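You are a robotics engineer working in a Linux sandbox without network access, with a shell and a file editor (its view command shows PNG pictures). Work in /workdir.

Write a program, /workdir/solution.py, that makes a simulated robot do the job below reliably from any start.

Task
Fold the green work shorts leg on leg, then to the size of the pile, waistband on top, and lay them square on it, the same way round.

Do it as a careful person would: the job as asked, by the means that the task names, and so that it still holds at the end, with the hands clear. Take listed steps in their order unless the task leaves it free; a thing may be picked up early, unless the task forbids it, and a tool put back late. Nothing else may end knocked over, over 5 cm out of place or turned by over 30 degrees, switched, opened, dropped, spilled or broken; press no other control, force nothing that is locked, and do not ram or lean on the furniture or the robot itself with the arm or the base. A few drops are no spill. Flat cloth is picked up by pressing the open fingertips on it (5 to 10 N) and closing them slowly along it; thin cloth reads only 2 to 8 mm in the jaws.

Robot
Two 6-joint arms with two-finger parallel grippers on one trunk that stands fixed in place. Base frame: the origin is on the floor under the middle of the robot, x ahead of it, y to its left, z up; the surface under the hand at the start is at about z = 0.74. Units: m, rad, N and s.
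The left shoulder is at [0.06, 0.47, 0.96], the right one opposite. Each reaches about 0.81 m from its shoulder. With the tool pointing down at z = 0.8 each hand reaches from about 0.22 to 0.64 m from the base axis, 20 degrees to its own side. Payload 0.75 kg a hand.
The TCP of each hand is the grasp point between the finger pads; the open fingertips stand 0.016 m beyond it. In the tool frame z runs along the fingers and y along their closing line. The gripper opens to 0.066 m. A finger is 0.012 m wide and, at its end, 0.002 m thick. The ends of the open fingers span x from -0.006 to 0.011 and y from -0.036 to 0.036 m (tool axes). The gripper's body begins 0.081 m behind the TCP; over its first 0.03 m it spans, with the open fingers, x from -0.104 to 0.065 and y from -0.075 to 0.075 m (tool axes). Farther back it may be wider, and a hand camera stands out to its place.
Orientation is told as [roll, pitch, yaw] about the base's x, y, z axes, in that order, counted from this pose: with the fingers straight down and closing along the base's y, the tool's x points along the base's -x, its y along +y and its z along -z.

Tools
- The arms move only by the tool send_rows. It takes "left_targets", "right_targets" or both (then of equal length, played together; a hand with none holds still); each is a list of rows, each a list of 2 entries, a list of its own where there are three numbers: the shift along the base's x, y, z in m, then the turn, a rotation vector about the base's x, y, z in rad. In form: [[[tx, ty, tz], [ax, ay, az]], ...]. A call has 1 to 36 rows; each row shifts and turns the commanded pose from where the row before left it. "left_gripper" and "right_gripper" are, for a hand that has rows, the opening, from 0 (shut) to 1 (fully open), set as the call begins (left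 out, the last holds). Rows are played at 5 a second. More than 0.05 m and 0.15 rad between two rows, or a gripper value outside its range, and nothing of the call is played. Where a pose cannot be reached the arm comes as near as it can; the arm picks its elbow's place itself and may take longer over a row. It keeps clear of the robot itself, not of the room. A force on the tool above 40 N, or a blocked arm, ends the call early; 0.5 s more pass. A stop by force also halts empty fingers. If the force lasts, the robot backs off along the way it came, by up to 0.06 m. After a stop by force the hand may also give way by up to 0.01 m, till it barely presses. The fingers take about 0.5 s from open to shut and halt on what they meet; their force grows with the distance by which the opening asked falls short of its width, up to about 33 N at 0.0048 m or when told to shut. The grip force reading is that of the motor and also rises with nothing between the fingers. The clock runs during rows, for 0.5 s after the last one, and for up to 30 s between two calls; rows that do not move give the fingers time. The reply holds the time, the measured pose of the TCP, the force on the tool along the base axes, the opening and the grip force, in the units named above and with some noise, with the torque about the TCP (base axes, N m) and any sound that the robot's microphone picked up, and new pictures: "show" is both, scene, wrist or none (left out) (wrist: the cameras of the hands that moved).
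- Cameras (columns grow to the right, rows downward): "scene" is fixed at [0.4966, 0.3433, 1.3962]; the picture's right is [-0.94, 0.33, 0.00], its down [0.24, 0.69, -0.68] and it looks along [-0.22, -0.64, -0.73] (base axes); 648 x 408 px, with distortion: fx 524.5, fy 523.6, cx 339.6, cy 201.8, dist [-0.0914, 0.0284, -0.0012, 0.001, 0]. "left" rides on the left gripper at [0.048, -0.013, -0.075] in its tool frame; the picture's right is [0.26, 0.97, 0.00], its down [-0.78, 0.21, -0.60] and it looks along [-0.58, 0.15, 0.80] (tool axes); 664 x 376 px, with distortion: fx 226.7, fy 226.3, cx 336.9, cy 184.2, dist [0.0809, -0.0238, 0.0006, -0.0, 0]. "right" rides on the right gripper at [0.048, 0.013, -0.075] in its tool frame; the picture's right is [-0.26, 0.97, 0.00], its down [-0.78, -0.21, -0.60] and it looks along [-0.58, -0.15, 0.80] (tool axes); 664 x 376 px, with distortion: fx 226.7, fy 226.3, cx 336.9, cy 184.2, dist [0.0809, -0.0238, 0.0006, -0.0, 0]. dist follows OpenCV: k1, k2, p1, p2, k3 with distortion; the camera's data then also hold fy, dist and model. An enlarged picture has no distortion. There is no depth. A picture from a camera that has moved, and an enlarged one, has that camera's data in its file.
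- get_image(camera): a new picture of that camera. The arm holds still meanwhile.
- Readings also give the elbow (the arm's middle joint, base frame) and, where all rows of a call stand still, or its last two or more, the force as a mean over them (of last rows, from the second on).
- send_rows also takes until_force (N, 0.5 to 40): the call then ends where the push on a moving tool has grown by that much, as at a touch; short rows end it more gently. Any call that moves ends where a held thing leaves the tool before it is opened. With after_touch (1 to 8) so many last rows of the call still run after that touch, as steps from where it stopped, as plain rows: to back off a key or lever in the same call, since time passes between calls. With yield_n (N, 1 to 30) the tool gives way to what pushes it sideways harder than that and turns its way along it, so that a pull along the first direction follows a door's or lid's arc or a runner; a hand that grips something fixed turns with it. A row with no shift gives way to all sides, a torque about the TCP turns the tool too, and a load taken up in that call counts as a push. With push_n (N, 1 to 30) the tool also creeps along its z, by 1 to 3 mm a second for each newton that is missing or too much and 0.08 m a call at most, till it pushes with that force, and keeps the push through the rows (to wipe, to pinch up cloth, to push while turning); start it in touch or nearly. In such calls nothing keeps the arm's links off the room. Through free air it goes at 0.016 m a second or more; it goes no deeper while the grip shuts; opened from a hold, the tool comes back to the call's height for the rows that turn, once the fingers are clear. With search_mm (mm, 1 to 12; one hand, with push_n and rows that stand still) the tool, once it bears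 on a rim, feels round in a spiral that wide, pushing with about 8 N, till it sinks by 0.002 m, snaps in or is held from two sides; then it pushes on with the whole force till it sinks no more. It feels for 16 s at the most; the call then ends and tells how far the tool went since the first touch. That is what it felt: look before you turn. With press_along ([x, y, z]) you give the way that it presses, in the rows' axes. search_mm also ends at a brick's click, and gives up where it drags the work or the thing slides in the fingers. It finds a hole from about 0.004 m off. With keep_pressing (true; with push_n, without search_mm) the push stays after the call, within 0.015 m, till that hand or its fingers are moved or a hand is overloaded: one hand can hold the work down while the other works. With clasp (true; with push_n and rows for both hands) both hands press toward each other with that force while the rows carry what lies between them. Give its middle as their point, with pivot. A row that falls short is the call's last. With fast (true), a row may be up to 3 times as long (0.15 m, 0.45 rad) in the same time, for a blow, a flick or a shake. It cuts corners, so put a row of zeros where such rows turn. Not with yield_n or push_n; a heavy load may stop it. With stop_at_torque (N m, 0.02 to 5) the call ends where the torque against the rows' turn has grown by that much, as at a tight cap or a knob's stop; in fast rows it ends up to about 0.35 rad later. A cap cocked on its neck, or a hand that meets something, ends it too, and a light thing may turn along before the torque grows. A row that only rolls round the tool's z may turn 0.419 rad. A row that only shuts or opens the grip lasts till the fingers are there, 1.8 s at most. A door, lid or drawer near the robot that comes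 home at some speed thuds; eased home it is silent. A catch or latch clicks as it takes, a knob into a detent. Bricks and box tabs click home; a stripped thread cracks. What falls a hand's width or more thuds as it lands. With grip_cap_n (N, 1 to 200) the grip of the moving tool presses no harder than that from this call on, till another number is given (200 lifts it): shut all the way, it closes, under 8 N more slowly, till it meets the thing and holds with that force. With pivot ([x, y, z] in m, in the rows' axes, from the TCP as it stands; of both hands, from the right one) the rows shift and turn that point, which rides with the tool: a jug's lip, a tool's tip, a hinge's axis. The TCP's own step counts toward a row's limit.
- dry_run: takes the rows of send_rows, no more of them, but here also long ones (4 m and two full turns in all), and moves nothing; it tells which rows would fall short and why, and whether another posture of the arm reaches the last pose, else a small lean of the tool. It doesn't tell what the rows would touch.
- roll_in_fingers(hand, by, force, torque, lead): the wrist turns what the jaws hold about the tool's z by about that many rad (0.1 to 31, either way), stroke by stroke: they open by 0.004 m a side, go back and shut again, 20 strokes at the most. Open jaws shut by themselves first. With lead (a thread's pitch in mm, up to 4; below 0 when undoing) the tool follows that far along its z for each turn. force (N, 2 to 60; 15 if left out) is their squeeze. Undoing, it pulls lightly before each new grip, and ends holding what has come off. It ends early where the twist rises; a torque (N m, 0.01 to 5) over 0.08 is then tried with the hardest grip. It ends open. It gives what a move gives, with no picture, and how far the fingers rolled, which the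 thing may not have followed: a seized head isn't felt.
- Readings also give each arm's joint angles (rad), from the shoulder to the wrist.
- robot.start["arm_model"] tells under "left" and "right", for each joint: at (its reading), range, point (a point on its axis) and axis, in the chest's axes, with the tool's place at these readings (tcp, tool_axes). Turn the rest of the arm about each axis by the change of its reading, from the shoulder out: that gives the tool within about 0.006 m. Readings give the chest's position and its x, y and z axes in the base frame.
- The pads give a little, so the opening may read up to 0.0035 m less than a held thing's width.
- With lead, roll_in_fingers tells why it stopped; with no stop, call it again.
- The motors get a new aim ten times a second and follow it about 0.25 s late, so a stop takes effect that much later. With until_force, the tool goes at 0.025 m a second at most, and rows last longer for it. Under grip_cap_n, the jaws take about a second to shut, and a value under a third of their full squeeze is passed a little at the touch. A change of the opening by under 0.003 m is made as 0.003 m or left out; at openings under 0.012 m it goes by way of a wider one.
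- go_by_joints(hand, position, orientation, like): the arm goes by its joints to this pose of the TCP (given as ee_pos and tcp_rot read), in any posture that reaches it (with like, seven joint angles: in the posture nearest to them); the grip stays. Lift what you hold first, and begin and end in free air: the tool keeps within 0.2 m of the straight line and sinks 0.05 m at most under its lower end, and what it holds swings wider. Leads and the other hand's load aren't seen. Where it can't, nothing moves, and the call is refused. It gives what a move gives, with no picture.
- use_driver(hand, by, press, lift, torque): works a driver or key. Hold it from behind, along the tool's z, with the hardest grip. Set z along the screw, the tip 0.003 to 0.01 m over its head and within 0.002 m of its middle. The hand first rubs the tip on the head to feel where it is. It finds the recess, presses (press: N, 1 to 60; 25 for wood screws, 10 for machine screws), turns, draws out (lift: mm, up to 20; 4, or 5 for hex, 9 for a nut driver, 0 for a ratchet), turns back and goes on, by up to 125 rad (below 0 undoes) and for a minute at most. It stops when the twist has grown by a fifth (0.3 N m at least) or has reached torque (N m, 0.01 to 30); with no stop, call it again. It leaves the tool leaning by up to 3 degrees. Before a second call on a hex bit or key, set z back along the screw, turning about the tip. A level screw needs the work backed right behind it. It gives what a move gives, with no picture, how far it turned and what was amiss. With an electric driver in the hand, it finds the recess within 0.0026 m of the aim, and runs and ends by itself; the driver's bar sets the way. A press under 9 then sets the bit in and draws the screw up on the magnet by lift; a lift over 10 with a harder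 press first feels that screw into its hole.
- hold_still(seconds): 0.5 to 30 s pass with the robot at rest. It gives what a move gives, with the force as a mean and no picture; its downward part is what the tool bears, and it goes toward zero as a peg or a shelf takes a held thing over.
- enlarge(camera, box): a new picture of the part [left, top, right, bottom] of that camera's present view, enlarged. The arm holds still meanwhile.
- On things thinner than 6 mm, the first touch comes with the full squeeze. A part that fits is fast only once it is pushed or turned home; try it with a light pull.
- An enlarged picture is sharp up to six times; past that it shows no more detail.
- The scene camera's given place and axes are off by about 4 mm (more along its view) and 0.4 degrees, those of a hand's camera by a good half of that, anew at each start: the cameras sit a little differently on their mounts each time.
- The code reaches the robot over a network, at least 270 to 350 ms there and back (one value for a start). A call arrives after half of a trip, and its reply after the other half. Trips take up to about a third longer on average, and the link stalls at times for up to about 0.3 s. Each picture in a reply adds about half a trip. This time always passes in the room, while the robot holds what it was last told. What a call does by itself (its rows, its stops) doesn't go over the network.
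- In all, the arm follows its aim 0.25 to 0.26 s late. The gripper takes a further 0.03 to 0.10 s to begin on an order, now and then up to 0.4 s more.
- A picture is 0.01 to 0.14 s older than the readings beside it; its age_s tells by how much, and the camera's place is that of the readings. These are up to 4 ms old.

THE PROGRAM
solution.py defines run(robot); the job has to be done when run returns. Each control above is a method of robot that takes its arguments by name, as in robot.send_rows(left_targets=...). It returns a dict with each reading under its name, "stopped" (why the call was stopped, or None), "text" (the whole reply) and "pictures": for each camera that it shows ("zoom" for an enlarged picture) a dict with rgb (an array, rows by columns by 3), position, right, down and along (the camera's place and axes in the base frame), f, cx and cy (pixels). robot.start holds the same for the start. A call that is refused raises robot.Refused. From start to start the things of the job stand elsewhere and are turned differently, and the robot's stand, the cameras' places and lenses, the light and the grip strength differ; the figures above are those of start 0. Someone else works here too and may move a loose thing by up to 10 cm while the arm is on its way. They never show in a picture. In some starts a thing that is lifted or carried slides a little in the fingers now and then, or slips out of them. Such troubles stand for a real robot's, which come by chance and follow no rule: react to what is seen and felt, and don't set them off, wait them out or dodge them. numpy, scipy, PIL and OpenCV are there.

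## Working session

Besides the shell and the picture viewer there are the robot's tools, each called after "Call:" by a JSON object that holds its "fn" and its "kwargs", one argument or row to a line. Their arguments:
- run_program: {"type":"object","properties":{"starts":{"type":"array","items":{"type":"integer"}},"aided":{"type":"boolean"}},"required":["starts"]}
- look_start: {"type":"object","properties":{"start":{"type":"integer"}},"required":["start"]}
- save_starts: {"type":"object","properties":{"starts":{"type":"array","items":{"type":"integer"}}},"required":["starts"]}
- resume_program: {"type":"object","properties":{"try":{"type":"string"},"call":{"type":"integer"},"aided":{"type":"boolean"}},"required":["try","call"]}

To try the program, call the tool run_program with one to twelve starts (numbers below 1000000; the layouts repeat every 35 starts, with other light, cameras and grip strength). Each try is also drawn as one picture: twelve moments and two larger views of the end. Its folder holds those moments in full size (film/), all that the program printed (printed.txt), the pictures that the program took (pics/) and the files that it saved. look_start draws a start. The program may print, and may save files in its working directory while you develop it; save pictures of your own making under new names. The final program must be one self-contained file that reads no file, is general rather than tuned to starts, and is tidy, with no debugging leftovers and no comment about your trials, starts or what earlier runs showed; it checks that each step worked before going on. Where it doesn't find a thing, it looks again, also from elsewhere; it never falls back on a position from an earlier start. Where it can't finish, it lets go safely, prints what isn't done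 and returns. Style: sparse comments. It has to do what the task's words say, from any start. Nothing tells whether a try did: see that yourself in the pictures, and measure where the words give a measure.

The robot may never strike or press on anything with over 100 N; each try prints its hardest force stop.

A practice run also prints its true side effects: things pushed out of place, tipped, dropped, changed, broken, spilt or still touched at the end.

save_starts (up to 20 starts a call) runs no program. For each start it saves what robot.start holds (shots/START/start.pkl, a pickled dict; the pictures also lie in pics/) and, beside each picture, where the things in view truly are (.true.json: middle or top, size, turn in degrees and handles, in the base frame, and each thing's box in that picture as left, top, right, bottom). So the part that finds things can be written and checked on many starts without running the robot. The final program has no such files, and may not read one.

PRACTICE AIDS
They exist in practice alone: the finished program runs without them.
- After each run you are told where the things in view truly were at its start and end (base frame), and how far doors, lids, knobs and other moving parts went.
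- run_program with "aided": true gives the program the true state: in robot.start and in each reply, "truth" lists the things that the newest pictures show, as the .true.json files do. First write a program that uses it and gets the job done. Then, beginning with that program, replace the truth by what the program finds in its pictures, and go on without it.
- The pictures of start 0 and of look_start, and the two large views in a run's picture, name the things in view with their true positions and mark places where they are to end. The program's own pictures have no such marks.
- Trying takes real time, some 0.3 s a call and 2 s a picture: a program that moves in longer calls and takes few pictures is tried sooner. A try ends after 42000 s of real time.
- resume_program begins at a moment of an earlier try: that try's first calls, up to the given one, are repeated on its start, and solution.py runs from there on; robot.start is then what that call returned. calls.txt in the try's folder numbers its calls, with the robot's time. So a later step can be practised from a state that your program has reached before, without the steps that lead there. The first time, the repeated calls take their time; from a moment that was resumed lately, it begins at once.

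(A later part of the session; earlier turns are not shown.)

View /workdir/dev/o.png

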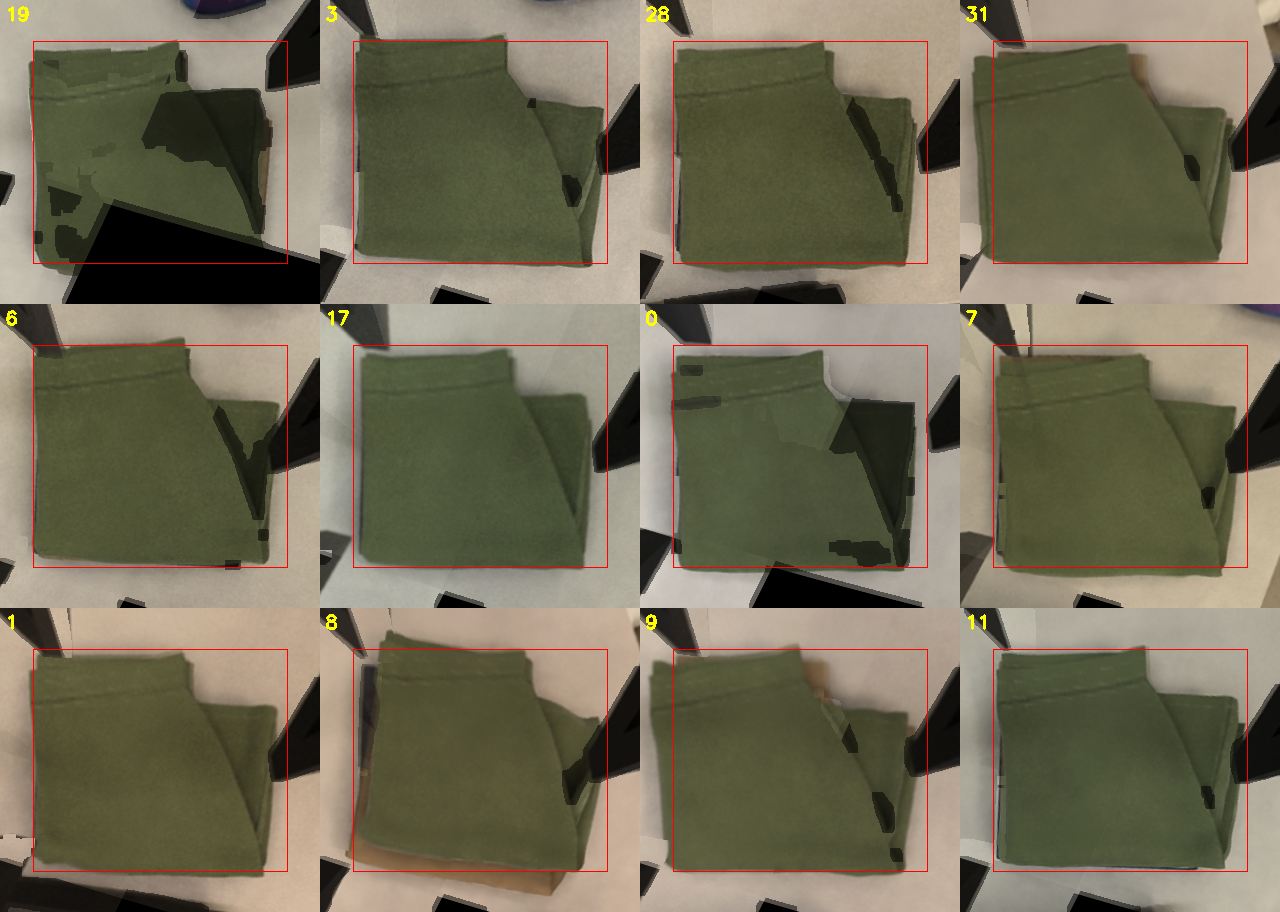

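```bash
cd /workdir; wc -l dev/*.py; cat dev/core.py
```

```text
    33 dev/an.py
     3 dev/build.py
    32 dev/cal.py
    43 dev/common.py
   382 dev/core.py
   295 dev/core_old.py
    46 dev/dbg.py
    28 dev/e1.py
   130 dev/e10.py
    40 dev/e2.py
    33 dev/e3.py
    64 dev/e4.py
   121 dev/e5.py
    17 dev/e6.py
   125 dev/e7.py
    82 dev/e8.py
    54 dev/e9.py
    30 dev/fake.py
    24 dev/ik.py
   255 dev/j1.py
   330 dev/j2.py
   451 dev/j3.py
   459 dev/j4.py
   113 dev/lib0.py
   152 dev/lib1.py
     8 dev/mont.py
   155 dev/rig.py
    13 dev/rv.py
    19 dev/sheet.py
     8 dev/sheet2.py
    14 dev/tr.py
     5 dev/v1.py
    90 dev/vis.py
     7 dev/w1.py
    13 dev/w2.py
    44 dev/x1.py
    44 dev/x2.py
    22 dev/z.py
  3784 total
from collections import namedtuple
from contextlib import suppress

import cv2
import numpy as np
from scipy.ndimage import median_filter
from scipy.optimize import least_squares
from scipy.spatial import cKDTree
from scipy.spatial.transform import Rotation as Rot

HANDS = ('left', 'right')
SHOULDER = {'left': np.array([0.06, 0.47, 0.96]), 'right': np.array([0.06, -0.47, 0.96])}
UPPER, FORE, HAND, CRANK = 0.3059, 0.300, 0.1997, 0.1974
DOWN = np.diag([-1.0, 1.0, -1.0])
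TIP = np.array([0.0025, 0, 0.016])
HULL = np.array([(x, y, z) for x, w, z in [(0.065, 0.035, -0.081), (0.035, 0.075, -0.081), (-0.035, 0.075, -0.081),
                                           (-0.104, 0.03, -0.081), (0.02, 0.055, -0.04), (0.04, 0.05, -0.15)] for y in (w, -w)])
TURNS = np.stack(np.meshgrid(*[np.linspace(-1, 1, 15)] * 2, [0.0]), -1).reshape(-1, 3)
ZT = 0.742
Z = np.array([0, 0, 1.0])
PRESS = [0, 0, -1]
D = np.radians


# ---------------------------------------------------------------- geometry

def u(a):
    return np.array([np.cos(a), np.sin(a)])


def at(xy, z):
    return np.insert(np.asarray(xy, float)[..., :2], 2, z, -1)


def rot2(a):
    return np.array([[np.cos(a), -np.sin(a)], [np.sin(a), np.cos(a)]])


def turn(v):
    return Rot.from_rotvec(v).as_matrix()


def between(A, B):
    return Rot.from_matrix(B @ A.T).as_rotvec()


def heading(v):
    return np.arctan2(v[1], v[0])


def wrap(a):
    return (a + np.pi) % (2 * np.pi) - np.pi


def ori(yaw=0.0, pitch=0.0, roll=0.0):
    """Tool axes; pitch leans the fingers toward the heading, roll to its left."""
    return Rot.from_euler('ZXY', [yaw, roll, -pitch]).as_matrix() @ DOWN


def posture(hand, tip, R):
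    """Wrist distance, azimuth and the slopes of upper arm and forearm."""
    w = tip - R @ TIP - HAND * R[..., 2] - SHOULDER[hand]
    r = np.hypot(w[..., 0], w[..., 1])
    d = np.hypot(r, w[..., 2])
    upper = np.arctan2(r, w[..., 2]) - np.arccos(np.minimum(1.0, (UPPER**2 + d * d - FORE**2) / (2 * UPPER * d)))
    fore = np.arctan2(r - UPPER * np.sin(upper), w[..., 2] - UPPER * np.cos(upper))
    return d, np.arctan2(w[..., 1], w[..., 0]), upper, fore


def strain(hand, tip, R, sink=0.0):
    """How far a pose exceeds the arm's range or meets the table or the robot's plate."""
    d, az, upper, fore = posture(hand, tip - sink * Z, R)
    ca, sa, cb, sb = np.cos(az), np.sin(az), np.cos(fore), np.sin(fore)
    B = np.moveaxis(np.array([[sb * ca, sb * sa, cb], [-sa, ca, 0 * ca], [cb * ca, cb * sa, -sb]]), (0, 1), (-2, -1)) @ R
    q5 = np.arctan2(B[..., 1, 2], B[..., 2, 2])
    q6 = np.arccos(np.clip(B[..., 0, 2], -1, 1))
    ax = B[..., 1, :] * np.cos(q5)[..., None] - B[..., 2, :] * np.sin(q5)[..., None]
    q7 = np.arctan2(-ax[..., 0], ax[..., 1])
    hull = tip + (HULL - TIP) @ np.swapaxes(R, -1, -2)
    return np.maximum([d - 0.588, 0.1 * (upper - CRANK - 1.17), 0.1 * (abs(q5) - 1.3), 0.1 * (0.45 - q6), 0.1 * (q6 - 2.1),
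                       0.1 * (abs(q7) - 2.8), ZT + 0.015 - hull[..., 2].min(-1),
                       np.minimum(0.183 - hull[..., 0], 0.845 - hull[..., 2]).max(-1)], 0)


def hinges(hand, tip, R, point):
    """Turn and shift at a point of the hand per unit of each joint's and the base's error."""
    _, az, upper, fore = posture(hand, tip, R)
    side = at(u(az + np.pi / 2), 0)
    along = at(np.sin(fore) * u(az), np.cos(fore))
    bend = np.cross(along, R[:, 2])
    A = np.array([Z, side, side, along, bend / np.linalg.norm(bend), R[:, 2]])
    S = SHOULDER[hand]
    P = np.array([S, S, S + UPPER * at(np.sin(upper) * u(az), np.cos(upper))] + [tip - R @ TIP] * 3)
    return np.block([[A.T, np.zeros((3, 3))], [np.cross(A, point - P).T, np.eye(3)]])


def tool(reading, hand):
    R = Rot.from_euler('xyz', reading[hand + '_tcp_rot']).as_matrix() @ DOWN
    return reading[hand + '_ee_pos'] + R @ TIP, R


# ---------------------------------------------------------------- pictures

class View:
    """A picture with its camera; `place` applies the calibration."""

    def __init__(self, camera, reading):
        pic = reading['pictures'][camera]
        self.camera, self.rgb = camera, pic['rgb']
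        self.K = np.array([[pic['f'], 0, pic['cx']], [0, pic.get('fy', pic['f']), pic['cy']], [0, 0, 1]])
        self.dist = np.array(pic.get('dist', np.zeros(5)), float)
        self.o = self.o0 = np.array(pic['position'], float)
        self.A = self.A0 = np.array([pic['right'], pic['down'], pic['along']], float).T
        self.J = np.zeros((6, len(SPREAD)))
        if camera == 'scene':
            self.J[:, 30:] = np.eye(6)
        else:
            k = 15 * HANDS.index(camera)
            self.J[:, k:k + 9] = hinges(camera, *tool(reading, camera), self.o0)
            self.J[:, k + 9:k + 15] = np.kron(np.eye(2), self.A0)

    def place(self, errors):
        e = self.J @ errors
        self.o, self.A = self.o0 + e[3:], turn(e[:3]) @ self.A0
        return self

    def local(self, px):
        n = cv2.undistortPoints(np.asarray(px, float).reshape(-1, 1, 2), self.K, self.dist).reshape(-1, 2)
        return np.c_[n, np.ones(len(n))]

    def hit(self, local, z):
        d = local @ self.A.T
        return self.o[:2] + d[:, :2] * ((z - self.o[2]) / np.minimum(d[:, 2], -1e-3))[:, None]

    def project(self, P):
        c = (np.asarray(P, float) - self.o) @ self.A
        depth = np.maximum(c[..., 2], 0.01)
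        x, y = c[..., 0] / depth, c[..., 1] / depth
        k1, k2, p1, p2, _ = self.dist
        r2 = x * x + y * y
        s = 1 + k1 * r2 + k2 * r2 * r2
        px = np.stack([x * s + 2 * p1 * x * y + p2 * (r2 + 2 * x * x), y * s + p1 * (r2 + 2 * y * y) + 2 * p2 * x * y], -1)
        px = px * self.K.diagonal()[:2] + self.K[:2, 2]
        px[(c[..., 2] < 0.01) | (r2 > 3.2)] = -99
        return px

    def inside(self, px, margin=0):
        h, w = self.rgb.shape[:2]
        return (px[..., 0] >= margin) & (px[..., 1] >= margin) & (px[..., 0] < w - 1 - margin) & (px[..., 1] < h - 1 - margin)

    def sample(self, image, px):
        h, w = image.shape[:2]
        return image[np.clip(np.rint(px[..., 1]).astype(int), 0, h - 1), np.clip(np.rint(px[..., 0]).astype(int), 0, w - 1)]

    def white(self):
        """The colour cast, from the brightest part of the table."""
        P = np.stack(np.meshgrid(np.arange(0.22, 0.78, 0.006), np.arange(-0.72, 0.5, 0.006), [ZT]), -1).reshape(-1, 3)
        px = self.project(P)
        c = self.sample(cv2.blur(self.rgb, (3, 3)), px[self.inside(px)]).astype(float)
        c = c[c.max(1) < 253] if (c.max(1) < 253).mean() > 0.5 else c
        w = np.log(np.median(c[c.min(1) >= np.percentile(c.min(1), 92)], 0) + 2)
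        return w - w[1]

    def segment(self, white):
        L = np.log(cv2.GaussianBlur(self.rgb.astype('f4'), (0, 0), 1.0) + 2) - white.astype('f4')
        self.light, g, y = L[..., 1], L[..., 1] - L[..., 0], L[..., 1] - L[..., 2]
        self.green = clean((g > 0.035) & (y > 0.13) & (g + 0.6 * y > 0.15) & (g < 0.3) & (self.light > 3.2))
        self.tan = clean((g < 0.01) & (y - g > 0.17) & (y > 0.09) & (self.light > 3.9))
        self.rim = self.outline(self.green, np.exp(self.light), 5)
        self.tan_rim = self.outline(self.tan, np.exp(L[..., 2]) - np.exp(L[..., 0]), 12)
        return self

    def outline(self, mask, field, reach):
        """Rays through the mask's edge where a lighter ground is within reach, and those a pixel outward and a pixel onward."""
        pts, normals = [np.zeros((0, 2))], [np.zeros((0, 2))]
        k = np.arange(-5, reach + 0.1, 0.5)
        for c in cv2.findContours(mask, cv2.RETR_LIST, cv2.CHAIN_APPROX_NONE)[0]:
            c = c[:, 0].astype(float)
            if len(c) < 50:
                continue
            t = np.roll(c, -3, 0) - np.roll(c, 3, 0)
            n = np.c_[-t[:, 1], t[:, 0]] / np.maximum(np.linalg.norm(t, axis=1), 1e-6)[:, None]
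            q = (c[:, None] + k[None, :, None] * n[:, None]).astype('f4')
            light, rise = (cv2.remap(f, q[..., 0], q[..., 1], cv2.INTER_LINEAR, borderMode=cv2.BORDER_REPLICATE) for f in (self.light, field))
            ok = self.inside(c, 6) & (light[:, -3:].mean(1) > light[:, :3].mean(1) + 1 / reach)
            slope = np.maximum(np.diff(rise[:, :21], axis=1), 0)**2 + 1e-9
            pts.append((c + ((slope * (k[1:21] - 0.25)).sum(1) / slope.sum(1))[:, None] * n)[ok][::3])
            normals.append(n[ok][::3])
        pts, normals = np.vstack(pts), np.vstack(normals)
        if len(pts) < 10:
            return np.zeros((3, 0, 3))
        return self.local(pts), self.local(pts + normals), self.local(pts + normals @ rot2(np.pi / 2))

    def edges(self, rim, low, high):
        """Edge points of a slab between two levels, their outward normals and the size of a pixel there."""
        g, outward, onward = (self.hit(rays, low) for rays in rim)
        n = (onward - g) @ rot2(np.pi / 2)
        n /= np.linalg.norm(n, axis=1, keepdims=True) + 1e-12
        far = ((g - self.o[:2]) * n).sum(1) > 0
        return np.where(far[:, None], self.hit(rim[0], high), g), n, abs(((outward - g) * n).sum(1))


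def clean(mask, k=5):
    disc = cv2.getStructuringElement(cv2.MORPH_ELLIPSE, (k, k))
    return cv2.morphologyEx(cv2.morphologyEx(mask.astype('u1'), cv2.MORPH_OPEN, disc), cv2.MORPH_CLOSE, np.ones((3, 3), 'u1'))


class Shape:
    def __init__(self, polygon):
        self.polygon = np.asarray(polygon, float)
        sign = np.sign(cv2.contourArea(self.polygon.astype('f4'), True))
        P, N = [], []
        for a, b in zip(self.polygon, np.roll(self.polygon, -1, 0)):
            length = np.linalg.norm(b - a)
            k = int(length / 0.002) + 1
            P.append(a + (b - a) * ((np.arange(k) + 0.5) / k)[:, None])
            N.append(np.tile(sign * np.array([b[1] - a[1], a[0] - b[0]]) / length, (k, 1)))
        self.P, self.N = np.vstack(P), np.vstack(N)
        self.tree = cKDTree(np.c_[self.P, 0.02 * self.N])

    def match(self, pose, g, n):
        """Nearest like-facing outline points: their distance, the offset along their normals, the normals."""
        R = rot2(pose[2])
        p = (g - pose[:2]) @ R
        gap, i = self.tree.query(np.c_[p, 0.02 * n @ R])
        return gap, ((p - self.P[i]) * self.N[i]).sum(1), self.N[i] @ R.T


def loc(pose, s, l=0.0):
    return pose[:2] + np.stack(np.broadcast_arrays(s, l), -1) @ rot2(pose[2]).T


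# Half of the shorts' outline, from the hem line toward the waist and from the centre seam outward.
HALF = np.array([(0.188, 0), (0.185, 0.006), (0.175, 0.0125), (0.16, 0.017), (-0.002, 0.034), (-0.003, 0.321), (0.16, 0.306),
                 (0.175, 0.302), (0.19, 0.29), (0.21, 0.289), (0.26, 0.28), (0.3, 0.2695), (0.34, 0.255), (0.38, 0.237),
                 (0.41, 0.221), (0.44, 0.204), (0.48, 0.204), (0.48, 0)])
FLAT = Shape(np.vstack([HALF, HALF[-2:0:-1] * [1, -1]]))
SEAT = Shape(np.vstack([HALF[8:], HALF[-2:7:-1] * [1, -1]]))
SIDE = {'left': 1, 'right': -1}
LEG = {h: Shape(HALF[:9] * [1, k]) for h, k in SIDE.items()}
HALVED = Shape(HALF * [1, -1])
# Folded shorts, from their middle toward the waistband and toward the centre seam.
FOLDED = Shape([(-0.136, 0.157), (0.134, 0.157), (0.134, -0.036), (0.095, -0.037), (0.06, -0.06), (0.06, -0.133), (0.047, -0.147),
                (-0.1, -0.135), (-0.136, -0.127)])

# Likely errors: per arm six joints, the base and the camera's mount; then the scene camera.
MOUNT = [0.004] * 3 + [0.002] * 3
SPREAD = np.array(([0.005, 0.006, 0.008, 0.048, 0.025, 0.05] + [0.004] * 3 + MOUNT) * 2 + [0.007] * 3 + [0.004] * 3)


def calibrate(looks, poses, errors, scales=(0.03, 0.02, 0.012, 0.008, 0.005, 0.003, 0.002, 0.002, 0.002)):
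    """Fits the arms' and cameras' errors and the flat shorts' pose at each look to all their outlines."""
    m, poses = len(SPREAD), np.array(poses, float)
    size = m + poses.size
    for scale in scales:
        H, b = np.zeros((size, size)), np.zeros(size)
        H[:m, :m], b[:m] = np.diag(SPREAD**-2), -errors / SPREAD**2
        H[m:, m:] = np.eye(poses.size) * 100
        for i, views in enumerate(looks):
            own = slice(m + 3 * i, m + 3 * i + 3)
            for view in views:
                g, n, pixel = view.place(errors).edges(view.rim, ZT - 0.001, ZT - 0.001)
                gap, r, N = FLAT.match(poses[i], g, n)
                sigma = np.hypot(0.7 * pixel, 0.001)
                w = (gap < 0.02 + 3 * scale) * (pixel < 0.01) / (5 * sigma)**2 / (1 + (r / np.maximum(scale, sigma))**2)
                ray = np.c_[g - view.o[:2], np.full(len(g), ZT - view.o[2])]
                lift = np.c_[N, -(N * ray[:, :2]).sum(1) / ray[:, 2]]
                arm = g - poses[i, :2]
                G = np.zeros((len(g), size))
                G[:, :m] = np.c_[np.cross(ray, lift), lift] @ view.J
                G[:, own] = np.c_[-N, N[:, 0] * arm[:, 1] - N[:, 1] * arm[:, 0]]
                H += G.T @ (w[:, None] * G)
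                b -= G.T @ (w * r)
            if i:
                G = np.zeros((3, size))
                G[:, own], G[:, own.start - 3:own.start] = np.eye(3), -np.eye(3)
                r = poses[i] - poses[i - 1]
                w = np.array([1, 1, 0.1]) / 0.0005**2 / (1 + (np.linalg.norm(r * [1, 1, 0.3]) / (0.5 * scale))**4)
                H += G.T @ (w[:, None] * G)
                b -= G.T @ (w * r)
        step = np.linalg.solve(H, b)
        errors, poses = errors + step[:m], poses + step[m:].reshape(-1, 3)
    return errors, poses


def gather(views, low, high, part='rim'):
    """The sharp edge points of several views, with normals and weights."""
    g, n, pixel = (np.concatenate(x) for x in zip(*[v.edges(getattr(v, part), low, high) for v in views]))
    keep = pixel < 0.01
    return g[keep], n[keep], np.hypot(pixel[keep], 0.002)**-2


def refine(shape, edges, pose, scales=(0.02, 0.012, 0.008, 0.005, 0.004, 0.003)):
    g, n, weight = edges
    for scale in scales:
        gap, r, N = shape.match(pose, g, n)
        w = (gap < 0.015 + 2 * scale) * weight / (1 + (r / scale)**2)
        arm = g - pose[:2]
        G = np.c_[N, N[:, 1] * arm[:, 0] - N[:, 0] * arm[:, 1]]
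        pose = pose + np.linalg.solve(G.T @ (w[:, None] * G) + np.diag([3e5, 3e5, 1e4]), G.T @ (w * r))
    return pose


def support(shape, edges, pose, tolerance=0.008):
    """The share of the shape's outline that edges were seen on, and the share of the edges near it that lie on it."""
    g, n, _ = edges
    gap, r, _ = shape.match(pose, g, n)
    on = (gap < 0.025) & (abs(r) < tolerance)
    if not on.any():
        return 0.0, 0.0
    seen = cKDTree((g[on] - pose[:2]) @ rot2(pose[2])).query(shape.P)[0] < tolerance + 0.006
    return seen.mean(), on.sum() / (gap < 0.08).sum()


def locate(shape, edges, guess, span=(0.15, 0.15, 0.3)):
    """The pose within a span of the guess at which the shape suits the edges best."""
    near = np.linalg.norm(edges[0] - guess[:2], axis=1) < np.linalg.norm(shape.P, axis=1).max() + 1.5 * max(span[:2])
    g, n = (x[near][::max(1, near.sum() // 200)] for x in edges[:2])
    best = []
    for da in np.linspace(-span[2], span[2], 1 + 2 * int(np.ceil(span[2] / 0.08))):
        R = rot2(guess[2] + da)
        i, j = np.nonzero(n @ R @ shape.N[::3].T > 0.93)
        votes = g[i] - shape.P[::3][j] @ R.T - guess[:2]
        bins = [np.arange(-s - 0.03, s + 0.031, 0.01) for s in span[:2]]
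        count = cv2.GaussianBlur(np.histogram2d(*votes.T, bins)[0], (0, 0), 1.0)
        a, b = np.unravel_index(count.argmax(), count.shape)
        best.append((count[a, b], bins[0][a] + 0.005, bins[1][b] + 0.005, da))
    poses = [refine(shape, edges, guess + np.array(b[1:])) for b in sorted(best)[-3:]]
    return max(poses, key=lambda pose: support(shape, edges, pose)[0])


def border(edges, point, facing, length, depth=0.04):
    """How far out a straight border lies at the point, and how it is turned; None if too little of it shows."""
    g, n, weight = edges
    p = (g - point) @ rot2(facing)
    keep = (n @ u(facing) > 0.9) & (abs(p[:, 0]) < depth) & (abs(p[:, 1]) < length / 2)
    if keep.sum() < 8 or np.ptp(p[keep, 1]) < 0.3 * length:
        return None
    G, out, line = np.c_[np.ones(keep.sum()), -p[keep, 1]], p[keep, 0], np.array([np.median(p[keep, 0]), 0])
    for scale in (0.015, 0.008, 0.004, 0.003):
        w = weight[keep] / (1 + ((out - G @ line) / scale)**2)
        line = np.linalg.solve(G.T @ (w[:, None] * G), G.T @ (w * out))
    return line


def bounds(pose, edges):
    """The rectangle round folded shorts that lie near the pose: its pose, its size, and the waistband's slant in it."""
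    lines = [border(edges, loc(pose, s, l), pose[2] + D(facing), length) for s, l, facing, length in
             ((0.134, 0.06, 0, 0.17), (0, 0.157, 90, 0.24), (-0.136, 0.04, 180, 0.2))]
    slants = np.array([0.0 if line is None else line[1] for line in lines])
    swing = slants @ [0.25, 0.45, 0.3]
    R = rot2(pose[2] + swing)
    p, n = (edges[0] - pose[:2]) @ R, edges[1] @ R
    box = np.array([[-0.136, -0.147], [0.134, 0.157]])
    for end, axis in np.ndindex(2, 2):
        sign = 2 * end - 1
        near = (sign * n[:, axis] > 0.8) & (abs(p[:, axis] - box[end, axis]) < 0.045) & (abs(p[:, 1 - axis]) < 0.19)
        if near.sum() > 7:
            box[end, axis] = sign * np.percentile(sign * p[near, axis], 85)
    return np.r_[pose[:2] + R @ box.mean(0), pose[2] + swing], box[1] - box[0], slants[0] - swing


def seam(view, pose, length):
    """The thin line that runs ahead from near the pose: its pose there, and its contrast."""
    s, l = np.arange(0, length, 0.001), np.arange(-0.06, 0.0601, 0.0005)
    px = view.project(at(loc(pose, s[:, None], l), ZT + 0.002)).astype('f4')
    light = cv2.remap(view.light, px[..., 0], px[..., 1], cv2.INTER_LINEAR, borderMode=cv2.BORDER_REPLICATE)
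    ridge = light - median_filter(light, (1, 49), mode='nearest')
    ridge = cv2.GaussianBlur(np.minimum(np.maximum(-ridge, ridge - 0.15).clip(0), 0.3), (0, 0), 2) * view.inside(px)
    slopes = np.arange(-0.5, 0.501, 0.02)
    columns = np.clip(np.arange(len(l)) + np.rint(2000 * slopes[:, None, None] * s[:, None]).astype(int), 0, len(l) - 1)
    score = np.sqrt(ridge[np.arange(len(s))[:, None], columns]).mean(1)**2 * (abs(l) < 0.04)
    i, j = np.unravel_index(score.argmax(), score.shape)
    weight = np.maximum(score[i] - 0.5 * score[i, j], 0) * (abs(l - l[j]) < 0.012)
    return np.r_[loc(pose, 0, weight @ l / weight.sum()), pose[2] + np.arctan(slopes[i])], score[i, j]


def hem_edge(view, line, side):
    """Where the cloth begins beside the line."""
    s = np.arange(-0.06, 0.015, 0.001)
    px = view.project(at(loc(line, s, side * np.arange(0.02, 0.041, 0.002)[:, None]), ZT + 0.001))
    return np.median(np.where(view.sample(view.green, px) * view.inside(px), s, s[-1]).min(1))
```

```bash
cd /workdir; cat dev/rig.py; cat dev/dbg.py; cat dev/w1.py dev/w2.py dev/build.py
```

```text
# ---------------------------------------------------------------- motion

class Rig:
    """The two arms, driven in calibrated coordinates. A pose is (fingertips' middle, tool axes)."""

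    def __init__(self, robot):
        self.robot, self.now = robot, robot.start
        self.errors = np.zeros(len(SPREAD))
        self.aim = {h: tool(self.now, h) for h in HANDS}
        self.whites = {c: View(c, self.now).white() for c in self.now['pictures']}

    def shifted(self, hand, tip, R, sign):
        """From a pose as read to the true one (sign 1), or back (sign -1)."""
        k = 15 * HANDS.index(hand)
        p, C = tip, R
        for _ in range(1 if sign > 0 else 3):
            e = sign * hinges(hand, p, C, p) @ self.errors[k:k + 9]
            p, C = tip + e[3:], turn(e[:3]) @ R
        return p, C

    def pose(self, hand):
        return self.shifted(hand, *tool(self.now, hand), 1)

    def goal(self, hand):
        return self.shifted(hand, *self.aim[hand], 1)

    def width(self, hand):
        return self.now[hand + '_width']

    def holds(self, hand):
        return 0.001 < self.width(hand) < 0.03

    def strain(self, hand, tip, R, sink=0.0):
        return strain(hand, *self.shifted(hand, tip, R, -1), sink).sum()

    def lean(self, hand, tip, R, sink=0.0, cost=(1, 1, 1)):
        """The pose with the least lean from R that the arm can take."""
        p, C = self.shifted(hand, tip, R, -1)
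        best = np.zeros(3)
        if strain(hand, p, C, sink).any():
            for span in (1.0, 0.25, 0.06, 0.015):
                v = best + span * TURNS
                best = v[np.argmin(((v * cost)**2).sum(1) + 300 * strain(hand, p, C @ turn(v), sink).sum(0))]
        return tip, R @ turn(best)

    def view(self, camera):
        reading = self.now if camera in self.now['pictures'] else self.robot.get_image(camera=camera)
        return View(camera, {**self.now, 'pictures': reading['pictures']}).place(self.errors).segment(self.whites[camera])

    def views(self):
        return [self.view(camera) for camera in self.whites]

    def send(self, **call):
        self.now = self.robot.send_rows(**call)
        return not (self.now['stopped'] or 'out of reach' in self.now['text'])

    def move(self, paths, step=0.048, grip=None, hold=0, show='none', **options):
        """Plays each hand's list of poses, in step with each other. False if the call ended early."""
        paths = {h: [self.aim[h]] + [self.shifted(h, *q, -1) for q in (p if isinstance(p, list) else [p])] for h, p in paths.items()}
        legs = max(map(len, paths.values()))
        paths = {h: p + p[-1:] * (legs - len(p)) for h, p in paths.items()}
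        spins = {h: np.array([between(a[1], b[1]) for a, b in zip(p, p[1:])]) for h, p in paths.items()}
        length = np.zeros(legs - 1)
        for h, p in paths.items():
            spin = np.linalg.norm(spins[h], axis=1)
            length = np.maximum(length, (np.linalg.norm(np.diff([q[0] for q in p], axis=0), axis=1) + 0.02 * spin) / step)
            length = np.maximum(length, spin / 0.145)
        marks = np.r_[0, np.cumsum(length + 1e-6)]
        count = int(np.ceil(marks[-1]))
        place = np.interp(np.linspace(0, marks[-1], count + 1), marks, np.arange(legs))
        leg = np.minimum(place.astype(int), legs - 2)
        rows = {}
        for h, p in paths.items():
            Rs = [turn(spins[h][i] * k) @ p[i][1] for i, k in zip(leg, place - leg)]
            tcps = [p[i][0] + k * (p[i + 1][0] - p[i][0]) - R @ TIP for i, k, R in zip(leg, place - leg, Rs)]
            rows[h] = [[(tcps[i + 1] - tcps[i]).tolist(), between(Rs[i], Rs[i + 1]).tolist()] for i in range(count)]
            rows[h] += [[[0, 0, 0], [0, 0, 0]]] * hold
        for i in range(0, count + hold, 36):
            call = {h + '_targets': r[i:i + 36] for h, r in rows.items()}
            if grip is not None:
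                call.update({h + '_gripper': grip[h] if isinstance(grip, dict) else grip for h in rows})
            if not self.send(show=show if i + 36 >= count + hold else 'none', **call, **options):
                self.settle(paths)
                return False
        self.aim.update({h: p[-1] for h, p in paths.items()})
        if 'push_n' in options:
            for h in paths:
                self.aim[h] = at(self.aim[h][0], tool(self.now, h)[0][2] - 0.008), self.aim[h][1]
        return True

    def settle(self, hands):
        """Counts the next move from where the hands are, so that it makes up for their lag."""
        self.aim.update({h: tool(self.now, h) for h in hands})

    def stay(self, hands, **options):
        return self.move({h: self.goal(h) for h in hands}, **options)

    def rise(self, hands, dz, **options):
        return self.move({h: self.lean(h, self.goal(h)[0] + dz * Z, self.goal(h)[1]) for h in hands}, **options)

    def release(self, hands):
        self.stay(hands, grip=0.8)
        self.rise(hands, 0.1)

    def route(self, hand, tip, R):
        """A way to the pose on which the wrist turns within its range."""
        start = self.goal(hand)
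        yaws = [heading(C[:2, 1] @ rot2(np.pi / 2)) for C in (start[1], R)]
        arms = [heading(p - SHOULDER[hand]) for p in (start[0], tip)]
        swing = wrap(yaws[1] - arms[1]) - wrap(yaws[0] - arms[0]) + arms[1] - arms[0]
        ks = np.linspace(0, 1, 2 + int(abs(swing) / 0.9))[1:-1]
        return [self.lean(hand, start[0] + k * (tip - start[0]), ori(yaws[0] + k * swing)) for k in ks] + [self.lean(hand, tip, R)]

    def look(self, **stands):
        """Pictures from the given (place, height, yaw, pitch) of each open hand."""
        paths = {h: self.route(h, at(xy, z), ori(yaw, pitch)) for h, (xy, z, yaw, pitch) in stands.items()}
        self.move(paths, grip=1, hold=1, show='both')
        return self.views()

    def hover(self, spots, opening, height=0.03, **options):
        paths = {h: self.route(h, p + (height + 0.04) * Z, R) + [(p + height * Z, R)] for h, (p, R) in spots.items()}
        return self.move(paths, grip=opening, **options)

    def press(self, spots, force):
        self.settle(spots)
        aims = {h: (p + at(-0.004 * u(heading(p - SHOULDER[h])), 0.004), R) for h, (p, R) in spots.items()}
        return self.move(aims, step=0.015, hold=3, push_n=force, press_along=PRESS)

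    def stroke(self, paths, step):
        """Slides the cloth under the shut fingertips."""
        first = {h: p[0] for h, p in paths.items()}
        self.hover(first, 0)
        self.press(first, 2)
        self.move({h: [(at(p, self.goal(h)[0][2]), R) for p, R in path[1:]] for h, path in paths.items()}, step=step, push_n=2, press_along=PRESS)
        self.rise(paths, 0.08)

    def spot(self, hand, xy, yaw, pitch=0.0, stiffness=1.5, z=ZT + 0.001):
        """The pose on the cloth nearest to the given yaw and pitch that keeps both fingertips level."""
        tip = at(xy, z)
        p, C = self.shifted(hand, tip, ori(yaw, pitch), -1)
        a, b = (x.ravel() for x in np.meshgrid(D(np.arange(-30, 31, 2)), D(np.arange(-50, 51, 2))))
        Rs = Rot.from_euler('ZY', np.c_[yaw + a, -pitch - b]).as_matrix() @ DOWN
        cost = (stiffness * a)**2 + b**2 + 300 * strain(hand, p, C @ ori(yaw, pitch).T @ Rs, 0.022).sum(0)
        return tip, Rs[cost.argmin()]

    def pinch(self, spots, force):
        self.press(spots, force)
        for _ in range(2):
            off = {h: np.arcsin(R[2, 1]) - np.arcsin(self.pose(h)[1][2, 1]) for h, (_, R) in spots.items()}
            if max(map(abs, off.values())) > D(0.45):
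                self.move({h: (self.goal(h)[0], self.goal(h)[1] @ turn([-1.2 * off[h], 0, 0])) for h in spots}, hold=1, push_n=force, press_along=PRESS)
        for opening in (0.8, 0.6, 0.4, 0):
            self.stay(spots, grip=opening)


import time, pickle, sys
np.set_printoptions(precision=4, suppress=True, linewidth=220)
_print = print
def print(*a):
    _print(*a, file=open('out.txt', 'a'))
def angs(R):
    a = np.degrees(Rot.from_matrix(R @ DOWN).as_euler('ZXY'))
    return np.array([a[0], -a[2], a[1]]).round(1)
LOG = []; T0 = time.time()
_send, _move = Rig.send, Rig.move
def send(s, **c):
    ok = _send(s, **c); LOG.append(dict(s.now, errors=s.errors.copy())); return ok
def move(s, paths, **k):
    want = {h: (p[-1] if isinstance(p, list) else p) for h, p in paths.items()}
    ok = _move(s, paths, **k); L = s.now
    f = sys._getframe(1); tag = f.f_code.co_name + '<' + f.f_back.f_code.co_name
    extra = [l for l in L['text'].split('\n') if l and not l.startswith(('left_', 'right_', 't:', 'chest', 'left joints allow', 'right joints allow', 'pictures'))]
    print(f"[{len(LOG)} {tag}] t={L['t']} wall={time.time()-T0:.0f} {L['stopped'] or ''} {extra or ''}")
    for h in paths:
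        p, R = s.pose(h)
        print('   ', h[0], p.round(3), angs(R), 'err', (1000*(p - want[h][0])).round(0), np.degrees(between(want[h][1], R) @ R).round(1), 'F', L[h + '_ft_force'], 'Tx', round(L[h + '_wrist_torque'] @ R[:, 0], 2), 'w', L[h + '_width'])
    t = truth(s)
    if t and L['pictures']: print('    T', np.array(t['own_corners']).round(3).tolist(), 'neck', t['neck'], 'top', t['top_z'], 'open', t['lies_open'])
    return ok
Rig.send, Rig.move = send, move
def truth(s, name='green'):
    for t in s.now.get('truth') or []:
        if t['name'].startswith(name) and (name == 'green' or t['centre'][2] > 0.757): return t
def save():
    pickle.dump(LOG, open('log.pkl', 'wb'))
def variant(robot, table):
    p = robot.start['pictures']['scene']['position']
    return min(table, key=lambda k: np.linalg.norm(np.array(CAMS[k]) - p))
def note(*a):
    def f(x):
        if isinstance(x, dict): return {k: f(v) for k, v in x.items()}
        if isinstance(x, (list, tuple)): return [f(v) for v in x]
        if isinstance(x, np.ndarray): return x.round(4).tolist()
        if isinstance(x, (float, np.floating)): return round(float(x), 4)
        return x
    print('==', *[f(x) for x in a]); NOTES.append((len(LOG), f(a)))
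NOTES = []
def save():
    pickle.dump(LOG, open('log.pkl', 'wb')); pickle.dump(NOTES, open('notes.pkl', 'wb'))

_run = run
def run(robot):
    try:
        _run(robot)
    finally:
        save()

_run = run
def run(robot):
    global HIGHER, WIDTH
    table = {}
    for v, starts in (((0.11, 0.311), (19, 3, 28)), ((0.2, 0.311), (31, 6, 17)), ((0.11, 0.325), (0, 7, 1)), ((0.2, 0.325), (8, 9, 11))):
        table.update({n: v for n in starts})
    HIGHER, WIDTH = table[variant(robot, table)]
    note('variant', HIGHER, WIDTH)
    try:
        _run(robot)
    finally:
        save()
import sys, pickle, glob, os
cams={int(os.path.basename(d)):[round(float(x),4) for x in pickle.load(open(d+'/start.pkl','rb'))['pictures']['scene']['position']] for d in glob.glob('shots/*')}
open('solution.py','w').write(''.join(open(f).read()+'\n' for f in sys.argv[1:])+'\nCAMS = '+repr(cams)+'\n')
```

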